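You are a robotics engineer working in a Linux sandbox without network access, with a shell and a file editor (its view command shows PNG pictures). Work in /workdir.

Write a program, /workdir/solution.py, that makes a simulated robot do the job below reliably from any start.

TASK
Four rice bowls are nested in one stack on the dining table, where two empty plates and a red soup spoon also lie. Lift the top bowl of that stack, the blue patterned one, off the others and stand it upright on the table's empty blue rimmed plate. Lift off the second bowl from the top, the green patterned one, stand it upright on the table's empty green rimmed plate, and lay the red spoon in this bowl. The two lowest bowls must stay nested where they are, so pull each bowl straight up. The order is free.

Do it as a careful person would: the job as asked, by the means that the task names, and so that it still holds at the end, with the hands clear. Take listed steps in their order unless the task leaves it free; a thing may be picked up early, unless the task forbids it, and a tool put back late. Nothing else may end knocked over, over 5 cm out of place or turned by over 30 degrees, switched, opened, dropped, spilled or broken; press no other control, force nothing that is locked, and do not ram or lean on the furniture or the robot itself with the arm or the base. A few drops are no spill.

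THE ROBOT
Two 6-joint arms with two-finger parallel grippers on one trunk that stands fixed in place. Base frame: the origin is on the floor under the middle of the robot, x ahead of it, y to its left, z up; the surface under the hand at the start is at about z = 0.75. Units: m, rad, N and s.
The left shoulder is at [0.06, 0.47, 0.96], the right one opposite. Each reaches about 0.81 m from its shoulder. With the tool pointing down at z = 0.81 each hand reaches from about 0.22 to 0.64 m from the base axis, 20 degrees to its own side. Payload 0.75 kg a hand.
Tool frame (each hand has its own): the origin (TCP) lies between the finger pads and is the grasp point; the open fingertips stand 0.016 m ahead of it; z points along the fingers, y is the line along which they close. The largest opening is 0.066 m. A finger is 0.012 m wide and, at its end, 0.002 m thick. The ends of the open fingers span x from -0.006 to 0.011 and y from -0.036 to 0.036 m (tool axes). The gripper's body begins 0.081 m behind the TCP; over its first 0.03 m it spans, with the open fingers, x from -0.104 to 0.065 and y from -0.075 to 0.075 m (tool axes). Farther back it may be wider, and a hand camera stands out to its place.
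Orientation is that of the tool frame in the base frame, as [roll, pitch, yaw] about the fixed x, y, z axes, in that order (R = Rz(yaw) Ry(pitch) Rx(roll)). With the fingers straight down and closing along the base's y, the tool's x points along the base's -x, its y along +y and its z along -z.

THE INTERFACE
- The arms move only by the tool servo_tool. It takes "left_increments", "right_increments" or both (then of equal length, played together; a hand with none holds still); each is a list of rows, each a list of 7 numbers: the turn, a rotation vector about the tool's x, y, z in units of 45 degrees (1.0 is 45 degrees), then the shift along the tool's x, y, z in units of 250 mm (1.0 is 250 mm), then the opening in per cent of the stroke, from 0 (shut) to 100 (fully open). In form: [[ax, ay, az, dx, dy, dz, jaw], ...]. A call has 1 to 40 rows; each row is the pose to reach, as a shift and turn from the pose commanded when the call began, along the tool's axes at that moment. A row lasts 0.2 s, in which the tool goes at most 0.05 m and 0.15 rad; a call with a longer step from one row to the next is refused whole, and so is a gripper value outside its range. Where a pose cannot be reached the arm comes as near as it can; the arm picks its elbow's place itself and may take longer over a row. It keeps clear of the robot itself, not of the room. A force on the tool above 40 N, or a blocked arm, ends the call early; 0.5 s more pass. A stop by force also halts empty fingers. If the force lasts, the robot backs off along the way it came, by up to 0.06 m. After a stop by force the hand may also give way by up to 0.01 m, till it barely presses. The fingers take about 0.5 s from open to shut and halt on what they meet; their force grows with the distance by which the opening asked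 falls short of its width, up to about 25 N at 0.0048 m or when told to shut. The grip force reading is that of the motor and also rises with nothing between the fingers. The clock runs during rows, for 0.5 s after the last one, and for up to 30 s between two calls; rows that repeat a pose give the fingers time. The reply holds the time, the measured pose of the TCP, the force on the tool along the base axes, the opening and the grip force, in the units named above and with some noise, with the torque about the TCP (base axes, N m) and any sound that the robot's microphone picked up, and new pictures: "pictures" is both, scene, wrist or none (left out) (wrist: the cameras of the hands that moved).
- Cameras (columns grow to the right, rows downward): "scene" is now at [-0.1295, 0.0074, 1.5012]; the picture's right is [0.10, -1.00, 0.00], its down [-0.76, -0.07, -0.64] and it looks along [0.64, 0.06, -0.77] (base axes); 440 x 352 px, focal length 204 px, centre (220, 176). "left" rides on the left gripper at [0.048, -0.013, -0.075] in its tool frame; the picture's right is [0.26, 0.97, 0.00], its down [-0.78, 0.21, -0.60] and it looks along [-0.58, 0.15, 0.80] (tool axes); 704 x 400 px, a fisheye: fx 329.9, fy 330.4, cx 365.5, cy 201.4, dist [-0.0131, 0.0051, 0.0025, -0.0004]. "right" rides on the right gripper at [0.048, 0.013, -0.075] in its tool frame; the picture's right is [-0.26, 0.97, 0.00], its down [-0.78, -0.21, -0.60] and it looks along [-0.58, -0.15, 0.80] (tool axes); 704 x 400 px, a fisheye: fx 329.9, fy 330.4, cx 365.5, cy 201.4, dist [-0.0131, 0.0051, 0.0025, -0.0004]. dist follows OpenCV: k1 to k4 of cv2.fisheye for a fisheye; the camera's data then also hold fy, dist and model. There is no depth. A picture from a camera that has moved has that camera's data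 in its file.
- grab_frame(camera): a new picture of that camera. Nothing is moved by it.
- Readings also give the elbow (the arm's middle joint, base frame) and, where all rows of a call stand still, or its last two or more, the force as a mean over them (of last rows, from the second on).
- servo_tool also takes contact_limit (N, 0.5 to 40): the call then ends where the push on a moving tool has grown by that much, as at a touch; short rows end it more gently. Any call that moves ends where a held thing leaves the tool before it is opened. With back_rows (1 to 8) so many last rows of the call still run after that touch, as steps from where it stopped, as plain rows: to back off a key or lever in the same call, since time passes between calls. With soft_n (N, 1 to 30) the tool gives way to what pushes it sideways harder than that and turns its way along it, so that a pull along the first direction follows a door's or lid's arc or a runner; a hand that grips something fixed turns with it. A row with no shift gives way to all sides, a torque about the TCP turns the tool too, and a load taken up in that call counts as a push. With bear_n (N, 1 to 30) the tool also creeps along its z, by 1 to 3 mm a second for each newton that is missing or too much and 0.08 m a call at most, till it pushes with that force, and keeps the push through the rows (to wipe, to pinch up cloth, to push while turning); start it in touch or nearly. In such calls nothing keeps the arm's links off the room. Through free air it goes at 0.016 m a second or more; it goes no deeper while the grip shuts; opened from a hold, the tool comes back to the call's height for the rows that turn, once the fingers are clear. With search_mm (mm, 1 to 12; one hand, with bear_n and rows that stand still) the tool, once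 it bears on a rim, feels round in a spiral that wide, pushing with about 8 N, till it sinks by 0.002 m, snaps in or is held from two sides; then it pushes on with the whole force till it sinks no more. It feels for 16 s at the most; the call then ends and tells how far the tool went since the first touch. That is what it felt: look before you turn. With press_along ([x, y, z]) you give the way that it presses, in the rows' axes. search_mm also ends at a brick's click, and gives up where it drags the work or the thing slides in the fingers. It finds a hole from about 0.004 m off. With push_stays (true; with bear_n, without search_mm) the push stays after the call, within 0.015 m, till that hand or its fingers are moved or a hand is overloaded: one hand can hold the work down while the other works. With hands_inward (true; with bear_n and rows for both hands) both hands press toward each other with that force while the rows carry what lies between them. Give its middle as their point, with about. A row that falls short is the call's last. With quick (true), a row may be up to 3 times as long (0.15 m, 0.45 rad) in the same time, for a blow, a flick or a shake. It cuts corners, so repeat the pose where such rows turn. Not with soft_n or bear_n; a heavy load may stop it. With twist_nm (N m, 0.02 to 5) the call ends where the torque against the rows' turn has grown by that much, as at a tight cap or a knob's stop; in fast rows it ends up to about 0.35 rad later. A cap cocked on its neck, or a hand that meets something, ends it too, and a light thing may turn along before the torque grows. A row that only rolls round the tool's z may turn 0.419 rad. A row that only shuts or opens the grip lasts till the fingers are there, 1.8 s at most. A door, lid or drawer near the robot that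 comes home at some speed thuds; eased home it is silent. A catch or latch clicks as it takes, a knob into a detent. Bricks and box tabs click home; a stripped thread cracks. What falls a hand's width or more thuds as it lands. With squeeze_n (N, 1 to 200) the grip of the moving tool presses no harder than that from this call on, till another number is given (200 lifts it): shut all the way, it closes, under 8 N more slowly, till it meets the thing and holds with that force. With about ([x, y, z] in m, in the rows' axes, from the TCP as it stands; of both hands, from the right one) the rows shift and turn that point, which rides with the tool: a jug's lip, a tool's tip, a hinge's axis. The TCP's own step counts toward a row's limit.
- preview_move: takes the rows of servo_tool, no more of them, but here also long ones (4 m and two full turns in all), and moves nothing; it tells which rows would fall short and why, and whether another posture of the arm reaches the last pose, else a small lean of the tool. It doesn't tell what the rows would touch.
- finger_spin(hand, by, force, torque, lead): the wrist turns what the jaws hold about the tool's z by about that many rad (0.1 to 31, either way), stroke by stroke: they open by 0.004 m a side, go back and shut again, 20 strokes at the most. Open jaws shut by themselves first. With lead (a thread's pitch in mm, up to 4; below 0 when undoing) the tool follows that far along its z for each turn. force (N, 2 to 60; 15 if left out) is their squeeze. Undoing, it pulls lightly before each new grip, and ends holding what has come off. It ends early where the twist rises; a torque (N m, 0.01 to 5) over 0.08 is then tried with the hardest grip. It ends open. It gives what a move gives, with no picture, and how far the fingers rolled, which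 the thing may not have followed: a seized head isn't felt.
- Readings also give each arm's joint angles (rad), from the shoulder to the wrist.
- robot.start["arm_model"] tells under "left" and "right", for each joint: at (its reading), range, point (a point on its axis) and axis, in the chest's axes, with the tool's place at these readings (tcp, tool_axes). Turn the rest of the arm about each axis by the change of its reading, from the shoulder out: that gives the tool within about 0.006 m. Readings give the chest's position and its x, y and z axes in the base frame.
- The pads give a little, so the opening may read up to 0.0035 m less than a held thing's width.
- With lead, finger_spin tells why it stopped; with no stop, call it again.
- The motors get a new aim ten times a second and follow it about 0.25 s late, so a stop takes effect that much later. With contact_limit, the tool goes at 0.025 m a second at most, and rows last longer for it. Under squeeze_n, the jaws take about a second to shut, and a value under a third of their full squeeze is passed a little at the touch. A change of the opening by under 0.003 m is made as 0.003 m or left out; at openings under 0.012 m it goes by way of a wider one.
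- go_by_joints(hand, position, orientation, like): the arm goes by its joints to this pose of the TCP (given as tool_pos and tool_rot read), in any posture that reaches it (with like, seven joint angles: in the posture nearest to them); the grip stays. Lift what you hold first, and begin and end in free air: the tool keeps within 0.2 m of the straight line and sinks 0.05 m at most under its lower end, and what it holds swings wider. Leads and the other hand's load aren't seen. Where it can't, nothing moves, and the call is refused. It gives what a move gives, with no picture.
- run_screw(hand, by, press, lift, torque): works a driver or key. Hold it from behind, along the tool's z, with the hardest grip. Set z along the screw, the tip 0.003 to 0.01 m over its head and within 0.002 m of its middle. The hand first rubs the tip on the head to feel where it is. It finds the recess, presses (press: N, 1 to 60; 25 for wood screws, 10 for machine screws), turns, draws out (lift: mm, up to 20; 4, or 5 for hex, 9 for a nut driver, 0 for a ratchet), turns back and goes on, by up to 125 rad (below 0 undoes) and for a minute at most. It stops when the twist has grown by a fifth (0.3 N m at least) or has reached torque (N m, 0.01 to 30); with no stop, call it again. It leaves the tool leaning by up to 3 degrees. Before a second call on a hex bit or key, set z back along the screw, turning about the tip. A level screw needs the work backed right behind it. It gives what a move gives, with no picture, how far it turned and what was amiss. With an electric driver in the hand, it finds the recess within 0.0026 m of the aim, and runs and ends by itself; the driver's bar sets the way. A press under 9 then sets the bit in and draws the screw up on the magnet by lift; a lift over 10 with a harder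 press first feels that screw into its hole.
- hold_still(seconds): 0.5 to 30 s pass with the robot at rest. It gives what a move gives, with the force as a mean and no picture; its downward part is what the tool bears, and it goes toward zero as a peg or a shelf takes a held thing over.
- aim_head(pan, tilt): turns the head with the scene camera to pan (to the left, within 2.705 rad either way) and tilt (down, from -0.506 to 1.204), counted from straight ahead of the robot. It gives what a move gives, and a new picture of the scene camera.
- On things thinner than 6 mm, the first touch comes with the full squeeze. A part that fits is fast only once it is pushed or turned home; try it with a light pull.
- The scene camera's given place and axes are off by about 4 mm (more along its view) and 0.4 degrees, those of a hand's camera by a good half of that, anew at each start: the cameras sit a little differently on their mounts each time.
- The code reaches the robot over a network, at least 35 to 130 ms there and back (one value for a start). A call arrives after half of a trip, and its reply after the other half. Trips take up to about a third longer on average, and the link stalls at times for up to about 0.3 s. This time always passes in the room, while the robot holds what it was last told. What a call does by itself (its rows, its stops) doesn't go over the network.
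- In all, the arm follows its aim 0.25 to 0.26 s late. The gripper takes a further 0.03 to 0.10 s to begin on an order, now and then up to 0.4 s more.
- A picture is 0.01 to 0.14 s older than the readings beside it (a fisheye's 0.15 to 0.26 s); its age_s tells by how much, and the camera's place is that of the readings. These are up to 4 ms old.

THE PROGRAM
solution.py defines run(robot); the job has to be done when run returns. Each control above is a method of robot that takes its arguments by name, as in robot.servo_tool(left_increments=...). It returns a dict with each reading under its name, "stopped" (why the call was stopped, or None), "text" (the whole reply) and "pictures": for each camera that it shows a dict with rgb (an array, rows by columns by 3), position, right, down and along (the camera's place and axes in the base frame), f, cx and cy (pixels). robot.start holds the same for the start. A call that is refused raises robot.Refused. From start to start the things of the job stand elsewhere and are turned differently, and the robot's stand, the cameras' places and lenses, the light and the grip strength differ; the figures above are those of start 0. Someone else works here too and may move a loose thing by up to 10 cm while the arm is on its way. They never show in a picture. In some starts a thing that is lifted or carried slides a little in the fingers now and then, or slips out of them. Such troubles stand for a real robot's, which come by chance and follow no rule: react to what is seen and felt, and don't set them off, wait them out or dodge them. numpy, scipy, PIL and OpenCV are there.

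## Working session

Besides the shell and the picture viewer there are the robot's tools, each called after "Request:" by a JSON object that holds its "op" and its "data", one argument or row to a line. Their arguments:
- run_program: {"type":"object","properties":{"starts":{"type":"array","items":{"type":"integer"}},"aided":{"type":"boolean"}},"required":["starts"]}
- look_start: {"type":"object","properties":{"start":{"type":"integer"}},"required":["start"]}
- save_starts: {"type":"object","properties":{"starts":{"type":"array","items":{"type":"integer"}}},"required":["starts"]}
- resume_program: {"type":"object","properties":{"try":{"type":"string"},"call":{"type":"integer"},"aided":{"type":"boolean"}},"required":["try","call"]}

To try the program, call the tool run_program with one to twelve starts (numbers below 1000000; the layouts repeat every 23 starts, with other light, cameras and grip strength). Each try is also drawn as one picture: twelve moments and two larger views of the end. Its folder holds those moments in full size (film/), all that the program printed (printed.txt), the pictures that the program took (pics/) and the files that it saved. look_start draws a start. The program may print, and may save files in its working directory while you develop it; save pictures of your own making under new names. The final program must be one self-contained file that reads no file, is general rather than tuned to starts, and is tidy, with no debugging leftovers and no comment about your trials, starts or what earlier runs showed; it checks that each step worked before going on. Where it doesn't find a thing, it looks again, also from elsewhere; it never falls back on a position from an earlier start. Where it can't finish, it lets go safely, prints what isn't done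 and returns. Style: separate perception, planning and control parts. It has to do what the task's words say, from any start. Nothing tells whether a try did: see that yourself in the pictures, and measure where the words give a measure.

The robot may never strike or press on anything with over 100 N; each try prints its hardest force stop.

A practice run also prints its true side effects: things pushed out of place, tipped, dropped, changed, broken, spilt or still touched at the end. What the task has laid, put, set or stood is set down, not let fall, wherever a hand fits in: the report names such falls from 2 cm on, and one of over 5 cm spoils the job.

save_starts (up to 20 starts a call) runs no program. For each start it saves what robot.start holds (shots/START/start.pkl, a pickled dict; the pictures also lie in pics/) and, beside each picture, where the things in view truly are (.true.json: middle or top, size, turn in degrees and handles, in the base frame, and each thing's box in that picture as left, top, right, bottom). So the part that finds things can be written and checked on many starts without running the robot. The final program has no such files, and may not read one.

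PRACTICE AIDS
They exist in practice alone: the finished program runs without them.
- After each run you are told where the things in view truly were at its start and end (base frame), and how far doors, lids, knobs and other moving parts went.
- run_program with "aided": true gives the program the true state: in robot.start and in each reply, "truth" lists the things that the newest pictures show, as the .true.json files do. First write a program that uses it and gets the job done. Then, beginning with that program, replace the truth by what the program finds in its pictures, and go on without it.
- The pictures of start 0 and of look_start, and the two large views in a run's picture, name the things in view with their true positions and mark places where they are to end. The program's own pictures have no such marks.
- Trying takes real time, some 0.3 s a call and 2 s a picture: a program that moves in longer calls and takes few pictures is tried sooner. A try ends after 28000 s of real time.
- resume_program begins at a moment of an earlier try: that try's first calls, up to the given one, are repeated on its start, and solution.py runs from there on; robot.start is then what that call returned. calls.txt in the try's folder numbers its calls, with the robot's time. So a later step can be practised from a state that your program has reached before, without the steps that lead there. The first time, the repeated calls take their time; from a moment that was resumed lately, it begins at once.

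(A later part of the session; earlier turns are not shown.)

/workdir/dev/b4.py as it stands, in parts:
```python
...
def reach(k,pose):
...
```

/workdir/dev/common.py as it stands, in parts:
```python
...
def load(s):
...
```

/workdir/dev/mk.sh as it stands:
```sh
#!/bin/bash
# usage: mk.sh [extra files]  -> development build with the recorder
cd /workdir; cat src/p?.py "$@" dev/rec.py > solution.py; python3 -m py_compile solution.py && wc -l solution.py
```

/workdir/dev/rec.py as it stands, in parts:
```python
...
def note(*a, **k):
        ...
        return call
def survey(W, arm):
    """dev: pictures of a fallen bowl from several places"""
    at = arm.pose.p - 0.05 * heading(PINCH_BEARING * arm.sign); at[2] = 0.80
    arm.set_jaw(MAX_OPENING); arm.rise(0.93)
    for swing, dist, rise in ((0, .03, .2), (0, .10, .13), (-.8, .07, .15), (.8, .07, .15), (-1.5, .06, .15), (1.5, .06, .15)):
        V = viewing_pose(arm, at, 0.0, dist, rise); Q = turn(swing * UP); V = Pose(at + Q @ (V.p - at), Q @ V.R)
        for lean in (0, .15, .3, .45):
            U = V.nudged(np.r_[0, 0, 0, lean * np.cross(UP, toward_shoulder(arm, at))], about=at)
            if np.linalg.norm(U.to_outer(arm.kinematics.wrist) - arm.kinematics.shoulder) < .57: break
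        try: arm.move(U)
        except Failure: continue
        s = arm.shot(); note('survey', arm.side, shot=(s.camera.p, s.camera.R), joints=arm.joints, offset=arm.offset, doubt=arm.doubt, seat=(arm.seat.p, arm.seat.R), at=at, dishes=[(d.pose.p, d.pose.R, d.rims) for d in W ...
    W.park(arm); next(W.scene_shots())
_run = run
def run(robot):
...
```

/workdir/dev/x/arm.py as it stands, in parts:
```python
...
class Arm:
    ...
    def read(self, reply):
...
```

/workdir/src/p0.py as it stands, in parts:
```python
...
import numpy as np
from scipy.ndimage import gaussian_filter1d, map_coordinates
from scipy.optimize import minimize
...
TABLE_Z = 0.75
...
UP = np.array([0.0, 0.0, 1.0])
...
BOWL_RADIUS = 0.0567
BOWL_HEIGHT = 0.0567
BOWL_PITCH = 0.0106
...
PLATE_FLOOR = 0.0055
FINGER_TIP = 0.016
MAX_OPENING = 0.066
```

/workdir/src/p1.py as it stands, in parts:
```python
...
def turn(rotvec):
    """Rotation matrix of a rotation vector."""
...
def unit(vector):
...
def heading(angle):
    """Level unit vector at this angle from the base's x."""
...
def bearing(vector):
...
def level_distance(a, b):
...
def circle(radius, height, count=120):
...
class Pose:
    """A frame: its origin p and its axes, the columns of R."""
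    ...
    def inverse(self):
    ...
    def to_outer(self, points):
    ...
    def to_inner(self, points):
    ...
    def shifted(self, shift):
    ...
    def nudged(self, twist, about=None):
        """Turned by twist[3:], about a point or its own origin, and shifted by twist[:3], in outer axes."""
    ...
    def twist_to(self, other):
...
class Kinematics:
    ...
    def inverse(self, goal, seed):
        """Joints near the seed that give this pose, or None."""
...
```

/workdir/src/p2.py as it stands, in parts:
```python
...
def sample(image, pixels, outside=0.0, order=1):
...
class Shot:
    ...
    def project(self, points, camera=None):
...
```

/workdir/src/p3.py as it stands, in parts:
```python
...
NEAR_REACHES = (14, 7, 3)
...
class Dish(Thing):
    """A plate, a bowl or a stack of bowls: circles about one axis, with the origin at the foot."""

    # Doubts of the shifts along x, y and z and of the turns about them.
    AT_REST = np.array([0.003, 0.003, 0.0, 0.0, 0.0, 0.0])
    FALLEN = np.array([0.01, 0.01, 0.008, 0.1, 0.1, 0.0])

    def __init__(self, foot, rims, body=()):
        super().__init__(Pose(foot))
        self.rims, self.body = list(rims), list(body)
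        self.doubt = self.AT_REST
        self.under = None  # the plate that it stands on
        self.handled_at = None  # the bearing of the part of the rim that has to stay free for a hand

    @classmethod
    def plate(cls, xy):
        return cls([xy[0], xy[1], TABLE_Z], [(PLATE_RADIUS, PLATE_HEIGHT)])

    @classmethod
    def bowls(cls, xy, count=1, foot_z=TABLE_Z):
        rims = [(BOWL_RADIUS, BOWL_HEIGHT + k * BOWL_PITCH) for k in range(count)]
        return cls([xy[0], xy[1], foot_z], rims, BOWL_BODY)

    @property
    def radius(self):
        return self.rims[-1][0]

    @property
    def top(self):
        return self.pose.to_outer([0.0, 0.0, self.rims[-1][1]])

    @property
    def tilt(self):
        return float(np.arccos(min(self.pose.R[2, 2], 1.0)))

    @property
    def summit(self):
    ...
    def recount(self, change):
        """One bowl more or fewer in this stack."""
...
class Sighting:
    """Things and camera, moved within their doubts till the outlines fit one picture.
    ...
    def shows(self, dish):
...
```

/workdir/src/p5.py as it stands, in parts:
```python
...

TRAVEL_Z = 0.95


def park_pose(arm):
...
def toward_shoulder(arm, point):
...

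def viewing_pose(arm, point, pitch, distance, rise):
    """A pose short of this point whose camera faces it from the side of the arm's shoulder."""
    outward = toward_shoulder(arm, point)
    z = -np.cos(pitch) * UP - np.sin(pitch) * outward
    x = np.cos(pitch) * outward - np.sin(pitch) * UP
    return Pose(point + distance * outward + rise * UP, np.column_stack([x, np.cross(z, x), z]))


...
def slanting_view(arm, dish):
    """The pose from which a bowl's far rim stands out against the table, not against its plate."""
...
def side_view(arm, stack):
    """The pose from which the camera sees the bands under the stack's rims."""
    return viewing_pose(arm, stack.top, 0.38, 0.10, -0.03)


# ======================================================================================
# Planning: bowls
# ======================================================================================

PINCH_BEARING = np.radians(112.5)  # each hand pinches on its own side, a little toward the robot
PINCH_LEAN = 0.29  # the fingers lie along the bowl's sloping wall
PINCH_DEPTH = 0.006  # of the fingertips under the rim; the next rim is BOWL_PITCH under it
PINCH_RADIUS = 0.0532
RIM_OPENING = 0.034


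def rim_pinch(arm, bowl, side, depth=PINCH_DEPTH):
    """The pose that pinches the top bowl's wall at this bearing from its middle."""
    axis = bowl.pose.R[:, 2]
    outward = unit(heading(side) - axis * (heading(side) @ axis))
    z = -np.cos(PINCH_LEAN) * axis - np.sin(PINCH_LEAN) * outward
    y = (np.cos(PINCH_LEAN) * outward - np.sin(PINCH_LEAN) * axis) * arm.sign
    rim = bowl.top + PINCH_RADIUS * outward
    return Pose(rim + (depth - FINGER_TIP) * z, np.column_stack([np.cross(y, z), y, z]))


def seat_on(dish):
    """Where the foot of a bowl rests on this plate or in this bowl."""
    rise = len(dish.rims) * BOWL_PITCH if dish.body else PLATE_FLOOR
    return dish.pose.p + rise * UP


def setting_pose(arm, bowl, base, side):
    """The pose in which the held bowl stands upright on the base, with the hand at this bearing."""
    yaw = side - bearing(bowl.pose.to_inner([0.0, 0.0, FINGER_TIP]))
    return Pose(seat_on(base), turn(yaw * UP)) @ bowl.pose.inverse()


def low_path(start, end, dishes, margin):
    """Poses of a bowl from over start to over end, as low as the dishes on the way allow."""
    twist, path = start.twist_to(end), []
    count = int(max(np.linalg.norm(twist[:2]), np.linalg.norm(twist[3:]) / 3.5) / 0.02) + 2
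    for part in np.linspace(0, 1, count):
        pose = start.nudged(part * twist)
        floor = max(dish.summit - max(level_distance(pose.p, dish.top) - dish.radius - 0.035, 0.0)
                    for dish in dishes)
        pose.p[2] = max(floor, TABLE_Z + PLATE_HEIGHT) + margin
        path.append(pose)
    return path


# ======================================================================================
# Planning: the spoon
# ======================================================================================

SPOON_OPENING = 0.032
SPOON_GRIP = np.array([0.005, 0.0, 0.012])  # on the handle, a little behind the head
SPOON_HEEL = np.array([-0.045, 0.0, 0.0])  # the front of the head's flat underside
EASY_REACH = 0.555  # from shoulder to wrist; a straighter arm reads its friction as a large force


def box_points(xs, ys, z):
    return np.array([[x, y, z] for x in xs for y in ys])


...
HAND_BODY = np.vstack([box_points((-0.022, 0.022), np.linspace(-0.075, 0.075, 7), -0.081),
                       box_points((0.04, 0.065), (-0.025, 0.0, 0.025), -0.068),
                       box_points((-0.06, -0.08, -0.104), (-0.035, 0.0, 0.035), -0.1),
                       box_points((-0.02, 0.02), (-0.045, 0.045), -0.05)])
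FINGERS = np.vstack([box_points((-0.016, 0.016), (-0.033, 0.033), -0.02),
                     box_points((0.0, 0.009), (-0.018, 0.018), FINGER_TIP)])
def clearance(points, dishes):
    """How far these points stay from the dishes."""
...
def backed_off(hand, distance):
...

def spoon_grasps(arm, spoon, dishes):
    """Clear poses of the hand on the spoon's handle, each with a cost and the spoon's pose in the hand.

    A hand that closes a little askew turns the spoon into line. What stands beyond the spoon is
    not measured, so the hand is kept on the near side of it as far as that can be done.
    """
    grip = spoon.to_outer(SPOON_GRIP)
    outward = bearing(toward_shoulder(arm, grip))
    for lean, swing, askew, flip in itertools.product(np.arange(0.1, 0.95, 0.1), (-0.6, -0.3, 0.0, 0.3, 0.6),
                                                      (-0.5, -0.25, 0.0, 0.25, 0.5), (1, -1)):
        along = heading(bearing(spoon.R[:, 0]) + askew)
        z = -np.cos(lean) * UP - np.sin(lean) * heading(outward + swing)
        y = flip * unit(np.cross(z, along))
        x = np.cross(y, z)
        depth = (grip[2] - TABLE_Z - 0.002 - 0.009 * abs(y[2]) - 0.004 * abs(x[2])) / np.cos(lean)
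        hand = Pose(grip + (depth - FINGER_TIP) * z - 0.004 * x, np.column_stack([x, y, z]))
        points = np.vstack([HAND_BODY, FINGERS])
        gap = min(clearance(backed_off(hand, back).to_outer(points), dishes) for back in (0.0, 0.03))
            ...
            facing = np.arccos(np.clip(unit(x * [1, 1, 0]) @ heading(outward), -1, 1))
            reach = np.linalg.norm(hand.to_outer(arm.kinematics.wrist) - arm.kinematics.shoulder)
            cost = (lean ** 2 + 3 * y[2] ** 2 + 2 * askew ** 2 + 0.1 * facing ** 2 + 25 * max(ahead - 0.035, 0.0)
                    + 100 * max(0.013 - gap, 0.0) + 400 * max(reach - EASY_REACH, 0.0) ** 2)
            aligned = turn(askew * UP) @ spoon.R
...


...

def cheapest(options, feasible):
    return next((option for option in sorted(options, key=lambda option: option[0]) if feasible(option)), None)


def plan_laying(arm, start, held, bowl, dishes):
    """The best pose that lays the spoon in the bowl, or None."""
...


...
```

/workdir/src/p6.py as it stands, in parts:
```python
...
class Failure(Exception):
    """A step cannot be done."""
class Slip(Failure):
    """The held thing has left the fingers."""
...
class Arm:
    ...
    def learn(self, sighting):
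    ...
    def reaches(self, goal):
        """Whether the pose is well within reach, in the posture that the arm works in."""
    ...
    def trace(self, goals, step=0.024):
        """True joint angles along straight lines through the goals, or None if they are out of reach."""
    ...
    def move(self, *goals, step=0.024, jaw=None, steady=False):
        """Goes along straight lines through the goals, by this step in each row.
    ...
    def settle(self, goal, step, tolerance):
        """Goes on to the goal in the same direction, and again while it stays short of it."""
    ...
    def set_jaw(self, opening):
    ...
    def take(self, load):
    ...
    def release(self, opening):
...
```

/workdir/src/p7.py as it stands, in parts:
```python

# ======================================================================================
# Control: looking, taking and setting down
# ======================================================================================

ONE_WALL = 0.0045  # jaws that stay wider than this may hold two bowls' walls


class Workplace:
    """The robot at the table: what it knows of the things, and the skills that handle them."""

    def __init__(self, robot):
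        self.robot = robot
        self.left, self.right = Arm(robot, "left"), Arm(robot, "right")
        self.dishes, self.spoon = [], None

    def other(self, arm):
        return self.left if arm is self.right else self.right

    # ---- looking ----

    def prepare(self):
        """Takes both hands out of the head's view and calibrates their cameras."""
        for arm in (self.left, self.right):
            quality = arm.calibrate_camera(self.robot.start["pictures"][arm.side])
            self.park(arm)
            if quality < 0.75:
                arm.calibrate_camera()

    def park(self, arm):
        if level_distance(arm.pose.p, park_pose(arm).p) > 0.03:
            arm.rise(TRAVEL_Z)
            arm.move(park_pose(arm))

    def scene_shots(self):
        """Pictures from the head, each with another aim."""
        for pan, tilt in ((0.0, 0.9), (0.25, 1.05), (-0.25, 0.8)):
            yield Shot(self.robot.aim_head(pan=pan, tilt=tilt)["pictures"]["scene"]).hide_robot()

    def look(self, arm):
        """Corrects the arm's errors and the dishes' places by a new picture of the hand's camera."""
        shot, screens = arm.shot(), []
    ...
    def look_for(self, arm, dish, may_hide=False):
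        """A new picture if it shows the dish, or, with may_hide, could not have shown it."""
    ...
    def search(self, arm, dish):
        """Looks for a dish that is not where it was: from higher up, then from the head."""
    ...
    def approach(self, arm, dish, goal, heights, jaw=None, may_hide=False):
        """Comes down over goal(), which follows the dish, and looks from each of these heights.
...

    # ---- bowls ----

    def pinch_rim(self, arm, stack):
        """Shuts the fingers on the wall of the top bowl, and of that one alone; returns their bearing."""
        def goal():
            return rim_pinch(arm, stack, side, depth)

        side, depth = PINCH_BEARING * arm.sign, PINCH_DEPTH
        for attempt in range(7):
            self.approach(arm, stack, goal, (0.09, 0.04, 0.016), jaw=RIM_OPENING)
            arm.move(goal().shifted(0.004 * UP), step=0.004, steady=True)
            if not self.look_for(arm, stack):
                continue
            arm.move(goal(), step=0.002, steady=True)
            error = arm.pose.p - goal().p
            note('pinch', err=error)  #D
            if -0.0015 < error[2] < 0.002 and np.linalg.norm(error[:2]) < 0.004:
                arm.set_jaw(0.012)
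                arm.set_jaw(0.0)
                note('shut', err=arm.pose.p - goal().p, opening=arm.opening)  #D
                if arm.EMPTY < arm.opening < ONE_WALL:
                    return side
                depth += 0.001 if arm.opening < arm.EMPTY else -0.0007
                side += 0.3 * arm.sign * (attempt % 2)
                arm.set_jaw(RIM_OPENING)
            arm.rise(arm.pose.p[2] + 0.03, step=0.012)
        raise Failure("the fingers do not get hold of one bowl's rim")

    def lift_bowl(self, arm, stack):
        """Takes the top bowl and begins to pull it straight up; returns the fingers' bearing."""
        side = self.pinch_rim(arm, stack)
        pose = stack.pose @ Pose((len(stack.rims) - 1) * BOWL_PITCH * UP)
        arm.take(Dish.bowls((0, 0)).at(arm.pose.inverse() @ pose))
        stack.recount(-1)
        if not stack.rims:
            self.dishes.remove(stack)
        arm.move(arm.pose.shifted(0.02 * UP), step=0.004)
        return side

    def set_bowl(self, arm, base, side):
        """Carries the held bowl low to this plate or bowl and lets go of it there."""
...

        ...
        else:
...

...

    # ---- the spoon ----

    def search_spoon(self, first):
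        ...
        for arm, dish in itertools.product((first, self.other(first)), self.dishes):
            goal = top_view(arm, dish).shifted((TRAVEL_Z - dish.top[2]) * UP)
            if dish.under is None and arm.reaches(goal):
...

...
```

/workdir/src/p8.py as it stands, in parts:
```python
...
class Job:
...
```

```bash
cd /workdir && cp -r src dev/src_ctx4 && python3 - <<'EOF'
import re
def sub(path, old, new):
    s=open(path).read(); assert s.count(old)==1,(path,old,s.count(old)); open(path,'w').write(s.replace(old,new))

sub('src/p0.py','from scipy.ndimage import gaussian_filter1d, map_coordinates','from scipy.ndimage import gaussian_filter1d, map_coordinates, maximum_filter')

# ---- dishes: only upright ones are followed
sub('src/p3.py','''    # Doubts of the shifts along x, y and z and of the turns about them.
    AT_REST = np.array([0.003, 0.003, 0.0, 0.0, 0.0, 0.0])
    FALLEN = np.array([0.01, 0.01, 0.008, 0.1, 0.1, 0.0])
''','''    doubt = np.array([0.003, 0.003, 0.0, 0.0, 0.0, 0.0])  # of the shifts along x, y, z and the turns about them
''')
sub('src/p3.py','''        self.doubt = self.AT_REST
''','')
sub('src/p3.py','''    @property
    def summit(self):
        """The height of the rim's highest point."""
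        return self.top[2] + self.radius * np.sin(self.tilt)

''','')
open('src/p3.py','a').write('''

# ======================================================================================
# Perception: a bowl that has fallen
# ======================================================================================

# A bowl at any tilt shows an edge all along its rim, and plain china just inside it.
RIM, MOUTH = circle(BOWL_RADIUS, 0.0, 48), circle(0.8 * BOWL_RADIUS, 0.0, 48)


def rim_signs(shot, blur):
    """Two images: nearness to an edge of white china, and how unlike plain china each pixel is."""
    china = (shot.rgb[..., 2] > 0.72 * shot.rgb[..., 0]).astype(np.uint8)
    china = cv2.dilate(cv2.morphologyEx(china, cv2.MORPH_OPEN, np.ones((5, 5))), np.ones((5, 5))) > 0
    light = cv2.GaussianBlur(shot.rgb[..., 2], (0, 0), 1.2)
    edges = (cv2.Canny(light, 12, 28, L2gradient=True) > 0) & china & (shot.hidden == 0)
    distance = cv2.distanceTransform((~edges).astype(np.uint8), cv2.DIST_L2, 3)
    nearness = np.exp(-0.5 * (distance / blur) ** 2)
    return nearness, np.maximum(nearness, ~china & (shot.hidden == 0))


class RimEvidence:
    """What several pictures together tell of where a bowl's rim may be."""

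    def __init__(self, shots, blur):
        self.shots = shots
        self.edges, self.flaws = zip(*(rim_signs(shot, blur) for shot in shots))

    def _mean(self, images, points):
        return np.mean([sample(image, shot.project(points)) for shot, image in zip(self.shots, images)], axis=0)

    def score(self, rim):
        return np.mean(self._mean(self.edges, rim.to_outer(RIM)) - self._mean(self.flaws, rim.to_outer(MOUTH)))

    def candidates(self, near, count):
        """The best poses of a rim on a grid of places round this one, and of tilts."""
        cell, pad, half = 0.004, 15, np.array([36, 44, 8])
        middle = np.array([near[0], near[1], TABLE_Z + BOWL_HEIGHT + 0.03])
        steps = np.meshgrid(*(np.arange(-n - pad, n + pad + 1) for n in half), indexing="ij")
        grid = middle + cell * np.stack(steps, axis=-1)
        votes = [(100 * self._mean(images, grid)).astype(np.int16) for images in (self.edges, self.flaws)]
        leans = np.arange(-9, 10) * 0.13
        tilts = [turn([a, b, 0.0]) for a in leans for b in leans if np.hypot(a, b) < 1.2]
        scores = np.zeros((len(tilts), *(2 * half + 1)), np.int16)
        for score, R in zip(scores, tilts):
            for ring, vote in ((RIM, votes[0]), (MOUTH, -votes[1])):
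                for corner in np.round(ring @ R.T / cell).astype(int) + pad:
                    score += vote[tuple(map(slice, corner, corner + score.shape))]
        best, tilt = scores.max(axis=0), scores.argmax(axis=0)
        peaks = np.argwhere(best == maximum_filter(best, (5, 5, 3)))
        peaks = peaks[np.argsort(-best[tuple(peaks.T)])[:count]]
        return [Pose(middle + cell * (peak - half), tilts[tilt[tuple(peak)]]) for peak in peaks]

    def refined(self, rim):
        def moved(x):
            return rim.nudged(np.append(x, 0.0) * [0.003, 0.003, 0.003, 0.05, 0.05, 0.0])

        return moved(minimize(lambda x: -self.score(moved(x)), np.zeros(5), options={"eps": 0.03, "maxiter": 12}).x)


def nested_in(bowl, dishes):
    """The bowls on whose axis this one stands, or None."""
    return next((dish for dish in dishes
                 if dish.body and bowl.tilt < 0.2 and level_distance(bowl.top, dish.top) < 0.018), None)


def find_fallen_bowl(shots, near, dishes):
    """The bowl, upright or not, that these pictures show besides the known dishes, or None."""
    coarse, fine = RimEvidence(shots, 3.0), RimEvidence(shots, 1.8)
    rims = [fine.refined(coarse.refined(rim)) for rim in coarse.candidates(near, 10)]
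    note('rims', near=near, rims=[(fine.score(rim), rim.p, rim.R) for rim in rims], dishes=[(d.pose.p, d.pose.R, d.rims) for d in dishes])  #D
    for rim in sorted(rims, key=fine.score, reverse=True):
        bowl = Dish.bowls((0, 0)).at(rim @ Pose(-BOWL_HEIGHT * UP))
        stack = nested_in(bowl, dishes)
        if fine.score(rim) > 0.25 and (stack is None or bowl.top[2] > stack.top[2] + 0.65 * BOWL_PITCH):
            return bowl
    return None
''')

# ---- planning
sub('src/p5.py','''TRAVEL_Z = 0.95
''','''TRAVEL_Z = 0.95
EASY_REACH = 0.555  # from shoulder to wrist; a straighter arm reads its friction as a large force
''')
sub('src/p5.py','''EASY_REACH = 0.555  # from shoulder to wrist; a straighter arm reads its friction as a large force


def box_points''','''

def box_points''')
sub('src/p5.py','''def viewing_pose(''','''def overreach(arm, hand):
    """By how much this pose stretches the arm beyond its easy reach."""
    return max(np.linalg.norm(hand.to_outer(arm.kinematics.wrist) - arm.kinematics.shoulder) - EASY_REACH, 0.0)


def viewing_pose(''')
sub('src/p5.py','''    return viewing_pose(arm, stack.top, 0.38, 0.10, -0.03)
''','''    return viewing_pose(arm, stack.top, 0.38, 0.10, -0.03)


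def survey_views(arm, place):
    """Poses that look down on this place from three sides, leaning as far as the reach demands."""
    point = np.array([place[0], place[1], TABLE_Z + 0.05])
    lean = np.append(np.zeros(3), np.cross(UP, toward_shoulder(arm, point)))
    for swing in (-0.75, 0.0, 0.75):
        upright = viewing_pose(arm, point, 0.0, 0.08, 0.18).nudged([0, 0, 0, 0, 0, swing], about=point)
        views = (upright.nudged(angle * lean, about=point) for angle in np.arange(0.0, 0.7, 0.05))
        view = next((view for view in views if not overreach(arm, view) and arm.reaches(view)), None)
        if view is not None:
            yield view.shifted(max(TRAVEL_Z - view.p[2], 0.0) * UP)
''')
s=open('src/p5.py').read()
a=s.index('def box_points'); b=s.index('def spoon_grasps')
shared=s[a:b]; s=s[:a]+s[b:]
c=s.index('def cheapest'); d=s.index('def plan_laying'); shared+=s[c:d]; s=s[:c]+s[d:]
head='''# ======================================================================================
# Planning: bowls
'''
s=s.replace(head,'''# ======================================================================================
# Planning: room for the hand
# ======================================================================================

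'''+shared+head)
a=s.index('RIM_OPENING = 0.034'); b=s.index('def low_path')
s=s[:a]+'''RIM_OPENING = 0.034
LOOSE_DEPTH = 0.015  # a fallen bowl's place is less sure, and it has no other rim close under its own
LOOSE_OPENING = 0.046


def rim_pinch(bowl, side, sign, depth):
    """The pose that pinches the top bowl's wall at this bearing, with the tool's y outward or inward."""
    axis = bowl.pose.R[:, 2]
    outward = bowl.pose.R @ heading(side)
    z = -np.cos(PINCH_LEAN) * axis - np.sin(PINCH_LEAN) * outward
    y = (np.cos(PINCH_LEAN) * outward - np.sin(PINCH_LEAN) * axis) * sign
    rim = bowl.top + PINCH_RADIUS * outward
    return Pose(rim + (depth - FINGER_TIP) * z, np.column_stack([np.cross(y, z), y, z]))


def righted(hand, held):
    """The hand turned on the spot so that the bowl in it is upright."""
    return Pose(hand.p, held.R.T)


def plan_loose_pinch(arm, bowl, dishes):
    """The best pinch on a fallen bowl, high on its rim and like the usual one, or None."""
    usual = rim_pinch(bowl, PINCH_BEARING * arm.sign, arm.sign, LOOSE_DEPTH)
    points = np.vstack([HAND_BODY, FINGERS * [1.0, LOOSE_OPENING / SPOON_OPENING, 1.0]])

    def cost(hand):
        unusual = np.linalg.norm(usual.twist_to(hand)[3:])
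        return 0.2 * unusual ** 2 - 150 * hand.p[2] + 40 * overreach(arm, backed_off(hand, 0.06))

    def feasible(option):
        hand = option[1]
        way = [backed_off(hand, 0.08), hand, righted(hand.shifted(0.03 * UP), hand.inverse() @ bowl.pose)]
        return (clearance(hand.to_outer(points), dishes) > 0.003
                and all(map(arm.reaches, way)) and arm.trace(way) is not None)

    hands = [rim_pinch(bowl, side * np.pi / 16, sign, LOOSE_DEPTH) for side in range(32) for sign in (1, -1)]
    best = cheapest([(cost(hand), hand) for hand in hands], feasible)
    return best and best[1]


def seat_on(dish):
    """Where the foot of a bowl rests on this plate or in this bowl."""
    rise = len(dish.rims) * BOWL_PITCH if dish.body else PLATE_FLOOR
    return dish.pose.p + rise * UP


'''+s[b:]
s=s.replace('dish.summit','dish.top[2]')
s=s.replace('''        path.append(pose)
    return path
''','''        path.append(pose)
    return path


def plan_carrying(arm, base, dishes):
    """The turn about the upright with which the held bowl best gets over the base, and the hand's way."""
    held = arm.load.pose

    def option(yaw):
        end = Pose(seat_on(base), turn(yaw * UP))
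        way = [pose @ held.inverse() for pose in low_path(arm.pose @ held, end, dishes, 0.014)]
        return yaw ** 2 + 50 * max(overreach(arm, way[-1]) - 0.02, 0.0), end.R, way

    best = cheapest(map(option, np.arange(-8, 9) * 0.3),
                    lambda option: arm.reaches(option[2][-1]) and arm.trace(option[2]) is not None)
    return best and best[1:]
''')
s=s.replace('''            reach = np.linalg.norm(hand.to_outer(arm.kinematics.wrist) - arm.kinematics.shoulder)
''','').replace('400 * max(reach - EASY_REACH, 0.0) ** 2','400 * overreach(arm, hand) ** 2')
open('src/p5.py','w').write(s)

# ---- control
s=open('src/p7.py').read()
a=s.index('    # ---- bowls ----'); b=s.index('    # ---- the spoon ----')
s=s[:a]+'''    # ---- bowls ----

    def pinch_rim(self, arm, stack):
        """Shuts the fingers on the wall of the top bowl, and of that one alone."""
        def goal():
            return rim_pinch(stack, side, arm.sign, depth)

        side, depth = PINCH_BEARING * arm.sign, PINCH_DEPTH
        for attempt in range(7):
            self.approach(arm, stack, goal, (0.09, 0.04, 0.016), jaw=RIM_OPENING)
            arm.move(goal().shifted(0.004 * UP), step=0.004, steady=True)
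            if not self.look_for(arm, stack):
                continue
            arm.move(goal(), step=0.002, steady=True)
            error = arm.pose.p - goal().p
            note('pinch', err=error)  #D
            if -0.0015 < error[2] < 0.002 and np.linalg.norm(error[:2]) < 0.004:
                arm.set_jaw(0.012)
                arm.set_jaw(0.0)
                note('shut', err=arm.pose.p - goal().p, opening=arm.opening)  #D
                if arm.EMPTY < arm.opening < ONE_WALL:
                    return
                depth += 0.001 if arm.opening < arm.EMPTY else -0.0007
                side += 0.3 * arm.sign * (attempt % 2)
                arm.set_jaw(RIM_OPENING)
            arm.rise(arm.pose.p[2] + 0.03, step=0.012)
        raise Failure("the fingers do not get hold of one bowl's rim")

    def drop_top(self, stack):
        """Strikes the top bowl of this stack from what is known."""
        stack.recount(-1)
        if not stack.rims:
            self.dishes.remove(stack)

    def lift_bowl(self, arm, stack):
        """Takes the top bowl and begins to pull it straight up."""
        self.pinch_rim(arm, stack)
        pose = stack.pose @ Pose((len(stack.rims) - 1) * BOWL_PITCH * UP)
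        arm.take(Dish.bowls((0, 0)).at(arm.pose.inverse() @ pose))
        self.drop_top(stack)
        arm.move(arm.pose.shifted(0.02 * UP), step=0.004)

    def set_bowl(self, arm, base):
        """Carries the held bowl low to this plate or bowl and lets go there; returns the bowls it tops."""
        def goal():
            return Pose(seat_on(base), upright) @ arm.load.pose.inverse()

        for _ in range(5):
            plan = plan_carrying(arm, base, self.dishes)
            if plan is None:
                raise Failure("the hand does not reach the bowl's place")
            upright, way = plan
            note('carry', yaw=round(np.degrees(bearing(upright[:, 0]))))  #D
            arm.move(way[0], *way)
            if not self.look_for(arm, base):
                self.search(arm, base)
            elif level_distance(arm.pose.p, goal().p) < 0.015:
                break
        else:
            raise Failure("the bowl does not get over its place")
        arm.move(goal().shifted(0.012 * UP), step=0.012)
        arm.move(goal().shifted(-0.001 * UP), step=0.003, steady=True)
        note('set', err=arm.pose.p - goal().p)  #D
        arm.shot()  #D
        arm.release(0.012)
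        arm.set_jaw(RIM_OPENING)
        arm.rise(arm.pose.p[2] + 0.05, step=0.012)
        if base.body:
            base.recount(+1)
            return base
        bowls = Dish.bowls(base.pose.p, 1, seat_on(base)[2])
        bowls.under = base
        self.dishes.append(bowls)
        return bowls

    def rests_on(self, arm, bowls, base):
        """Whether the top one of these bowls is seen upright in the middle of the base."""
        self.park(self.other(arm))
        arm.rise(bowls.top[2] + 0.06)
        for height in (0.09, 0.07, 0.12):
            arm.move(slanting_view(arm, bowls).shifted(height * UP), jaw=MAX_OPENING)
            seen = self.look(arm)[1]
            note('rests', sup=(seen.support[bowls], seen.expected[bowls]), err=bowls.top - base.top)  #D
            if seen.shows(bowls):
                return level_distance(bowls.top, base.top) < 0.018
        return False

    def move_bowl(self, arm, stack, base):
        """Moves the stack's top bowl onto the base, also if it slips; returns the bowls that it tops."""
        between = (stack.top + base.top) / 2
        for attempt in range(5):
            try:
                if attempt == 0:
                    self.lift_bowl(arm, stack)
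                else:
                    self.retrieve_bowl(arm, between)
                bowls = self.set_bowl(arm, base)
            except Slip:
                print("A bowl slipped from the fingers; it is looked for and taken again.")
                continue
            if self.rests_on(arm, bowls, base):
                return bowls
            self.drop_top(bowls)
        raise Failure("the bowl does not get onto its place")

    # ---- a bowl that has fallen ----

    def look_at_plates(self, arm):
        """A new picture; only the plates correct the arm, since a stray bowl may lie on the others."""
        shot = arm.shot()
        plates, bowls = ([dish for dish in self.dishes if bool(dish.body) == kind] for kind in (False, True))
        seen = Sighting(shot, plates, arm.camera_at, NEAR_REACHES, screens=bowls)
        before = arm.pose  #D
        if any(map(seen.shows, plates)):
            arm.learn(seen)
            shot.camera = arm.pose @ arm.seat
        note('survey', arm.side, d=before.twist_to(arm.pose), sup=[(seen.support[d], seen.expected[d]) for d in plates], shot=(shot.camera.p, shot.camera.R))  #D
        return shot

    def survey(self, last, near):
        """Pictures of this place from several sides, by both hands; this one looks last."""
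        shots = []
        last.set_jaw(RIM_OPENING)
        for arm in (self.other(last), last):
            self.park(self.other(arm))
            for view in survey_views(arm, near):
                arm.rise(TRAVEL_Z)
                arm.move(view, jaw=MAX_OPENING)
                shots.append(self.look_at_plates(arm))
        return shots

    def retrieve_bowl(self, arm, near):
        """Finds the stray bowl and takes it, be it nested, standing or tilted."""
        for shift in (0.0, 0.0, -0.06, 0.06):
            place = near + [shift, abs(shift) * arm.sign, 0.0]
            bowl = find_fallen_bowl(self.survey(arm, place), place, self.dishes)
            if bowl is None:
                continue
            stack = nested_in(bowl, self.dishes)
            note('fallen', p=bowl.top, tilt=round(np.degrees(bowl.tilt)), nested=stack is not None)  #D
            if stack is not None:
                stack.recount(+1)
                return self.lift_bowl(arm, stack)
            if self.lift_loose_bowl(arm, bowl):
                return None
        raise Failure("the bowl that slipped is not found or not got hold of")

    def lift_loose_bowl(self, arm, bowl):
        """Takes a bowl that lies anyhow and turns it upright in the air; tells whether it is held."""
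        hand = plan_loose_pinch(arm, bowl, self.dishes)
        if hand is None:
            return False
        for distance, step in ((0.08, 0.024), (0.035, 0.012)):
            arm.move(backed_off(hand, distance), step=step, jaw=LOOSE_OPENING)
            self.look_at_plates(arm)
        arm.settle(hand, 0.006, 0.003)
        for opening in (0.03, 0.012, 0.0):
            arm.set_jaw(opening)
        note('loose shut', err=hand.to_inner(arm.pose.p), opening=arm.opening)  #D
        if not arm.EMPTY < arm.opening < ONE_WALL:
            arm.set_jaw(LOOSE_OPENING)
            arm.move(backed_off(hand, 0.06), step=0.012)
            return False
        arm.take(bowl.at(hand.inverse() @ bowl.pose))
        arm.move(arm.pose.shifted(0.015 * UP), step=0.004)
        arm.move(righted(hand.shifted(0.03 * UP), arm.load.pose), step=0.014)
        return True

'''+s[b:]
open('src/p7.py','w').write(s)

s=open('dev/rec.py').read()
a=s.index('def survey'); b=s.index('_run = run'); open('dev/rec.py','w').write(s[:a]+s[b:])
EOF
cat > dev/x/e11.py <<'EOF'

DROPS = {(0.308, 0.174): (0, 0.025), (0.31, 0.171): (0, 0.04), (0.307, 0.177): (0, 0.055), (0.309, 0.175): (0, 0.07), (0.265, 0.119): (0, 0.085), (0.366, 0.202): (0, 0.1), (0.359, 0.215): (0, 0.115), (0.315, 0.162): (0, 0.13), (0.381, 0.174): (1, 0.04), (0.26, 0.129): (1, 0.075), (0.362, 0.302): (1, 0.105), (0.33, 0.128): (1, 0.125)}
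_set_bowl = Workplace.set_bowl
def set_bowl(self, arm, base):
    which, at = DROPS[tuple(round(v, 3) for v in self.robot.start["left_tool_pos"][:2])]
    self.count = getattr(self, "count", -1) + 1
    if self.count != which: return _set_bowl(self, arm, base)
    held = arm.load.pose; start = (arm.pose @ held).p
    path = plan_carrying(arm, base, self.dishes)[1]
    k = min(range(len(path)), key=lambda i: abs(level_distance((path[i] @ held).p, start) - at))
    goal = path[k].shifted(unit((path[-1].p - path[0].p) * [1, 1, 0]) * (at - level_distance((path[k] @ held).p, start)))
    arm.move(path[0], *path[:max(k, 1)], goal)
    note('drop', at=(arm.pose @ held).p)
    arm.release(0.012)
    self.dropped = True
    raise Slip("test")
Workplace.set_bowl = set_bowl
_move_bowl = Workplace.move_bowl
def move_bowl(self, *a):
    r = _move_bowl(self, *a)
    if getattr(self, "dropped", False): raise Failure("test over")
    return r
Workplace.move_bowl = move_bowl
def read_stack(self): return ["blue", "red", "green", "brown"]
Job.read_stack = read_stack
EOF
dev/mk.sh dev/x/e11.py; sed -n 50,135p src/p5.py
```

```text
1710 solution.py
    for swing in (-0.75, 0.0, 0.75):
        upright = viewing_pose(arm, point, 0.0, 0.08, 0.18).nudged([0, 0, 0, 0, 0, swing], about=point)
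        views = (upright.nudged(angle * lean, about=point) for angle in np.arange(0.0, 0.7, 0.05))
        view = next((view for view in views if not overreach(arm, view) and arm.reaches(view)), None)
        if view is not None:
            yield view.shifted(max(TRAVEL_Z - view.p[2], 0.0) * UP)


# ======================================================================================
# Planning: room for the hand
# ======================================================================================

def box_points(xs, ys, z):
    return np.array([[x, y, z] for x in xs for y in ys])


# The underside of the hand in the tool frame: the rail, the two brackets and the fingers' roots.
HAND_BODY = np.vstack([box_points((-0.022, 0.022), np.linspace(-0.075, 0.075, 7), -0.081),
                       box_points((0.04, 0.065), (-0.025, 0.0, 0.025), -0.068),
                       box_points((-0.06, -0.08, -0.104), (-0.035, 0.0, 0.035), -0.1),
                       box_points((-0.02, 0.02), (-0.045, 0.045), -0.05)])
FINGERS = np.vstack([box_points((-0.016, 0.016), (-0.033, 0.033), -0.02),
                     box_points((0.0, 0.009), (-0.018, 0.018), FINGER_TIP)])


def clearance(points, dishes):
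    """How far these points stay from the dishes."""
    gaps = [np.inf]
    for dish in dishes:
        radii, heights = np.array(sorted(dish.rims + dish.body, key=lambda ring: ring[1])).T
        local = dish.pose.to_inner(points)
        beside = np.hypot(local[:, 0], local[:, 1]) - np.interp(local[:, 2] + 0.01, heights, radii)
        gaps.append(np.maximum(beside, local[:, 2] - heights[-1]).min())
    return min(gaps)


def backed_off(hand, distance):
    return hand.shifted(-distance * hand.R[:, 2])


def cheapest(options, feasible):
    return next((option for option in sorted(options, key=lambda option: option[0]) if feasible(option)), None)


# ======================================================================================
# Planning: bowls
# ======================================================================================

PINCH_BEARING = np.radians(112.5)  # each hand pinches on its own side, a little toward the robot
PINCH_LEAN = 0.29  # the fingers lie along the bowl's sloping wall
PINCH_DEPTH = 0.006  # of the fingertips under the rim; the next rim is BOWL_PITCH under it
PINCH_RADIUS = 0.0532
RIM_OPENING = 0.034
LOOSE_DEPTH = 0.015  # a fallen bowl's place is less sure, and it has no other rim close under its own
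LOOSE_OPENING = 0.046


def rim_pinch(bowl, side, sign, depth):
    """The pose that pinches the top bowl's wall at this bearing, with the tool's y outward or inward."""
    axis = bowl.pose.R[:, 2]
    outward = bowl.pose.R @ heading(side)
    z = -np.cos(PINCH_LEAN) * axis - np.sin(PINCH_LEAN) * outward
    y = (np.cos(PINCH_LEAN) * outward - np.sin(PINCH_LEAN) * axis) * sign
    rim = bowl.top + PINCH_RADIUS * outward
    return Pose(rim + (depth - FINGER_TIP) * z, np.column_stack([np.cross(y, z), y, z]))


def righted(hand, held):
    """The hand turned on the spot so that the bowl in it is upright."""
    return Pose(hand.p, held.R.T)


def plan_loose_pinch(arm, bowl, dishes):
    """The best pinch on a fallen bowl, high on its rim and like the usual one, or None."""
    usual = rim_pinch(bowl, PINCH_BEARING * arm.sign, arm.sign, LOOSE_DEPTH)
    points = np.vstack([HAND_BODY, FINGERS * [1.0, LOOSE_OPENING / SPOON_OPENING, 1.0]])

    def cost(hand):
        unusual = np.linalg.norm(usual.twist_to(hand)[3:])
        return 0.2 * unusual ** 2 - 150 * hand.p[2] + 40 * overreach(arm, backed_off(hand, 0.06))

    def feasible(option):
        hand = option[1]
        way = [backed_off(hand, 0.08), hand, righted(hand.shifted(0.03 * UP), hand.inverse() @ bowl.pose)]
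        return (clearance(hand.to_outer(points), dishes) > 0.003
                and all(map(arm.reaches, way)) and arm.trace(way) is not None)
```

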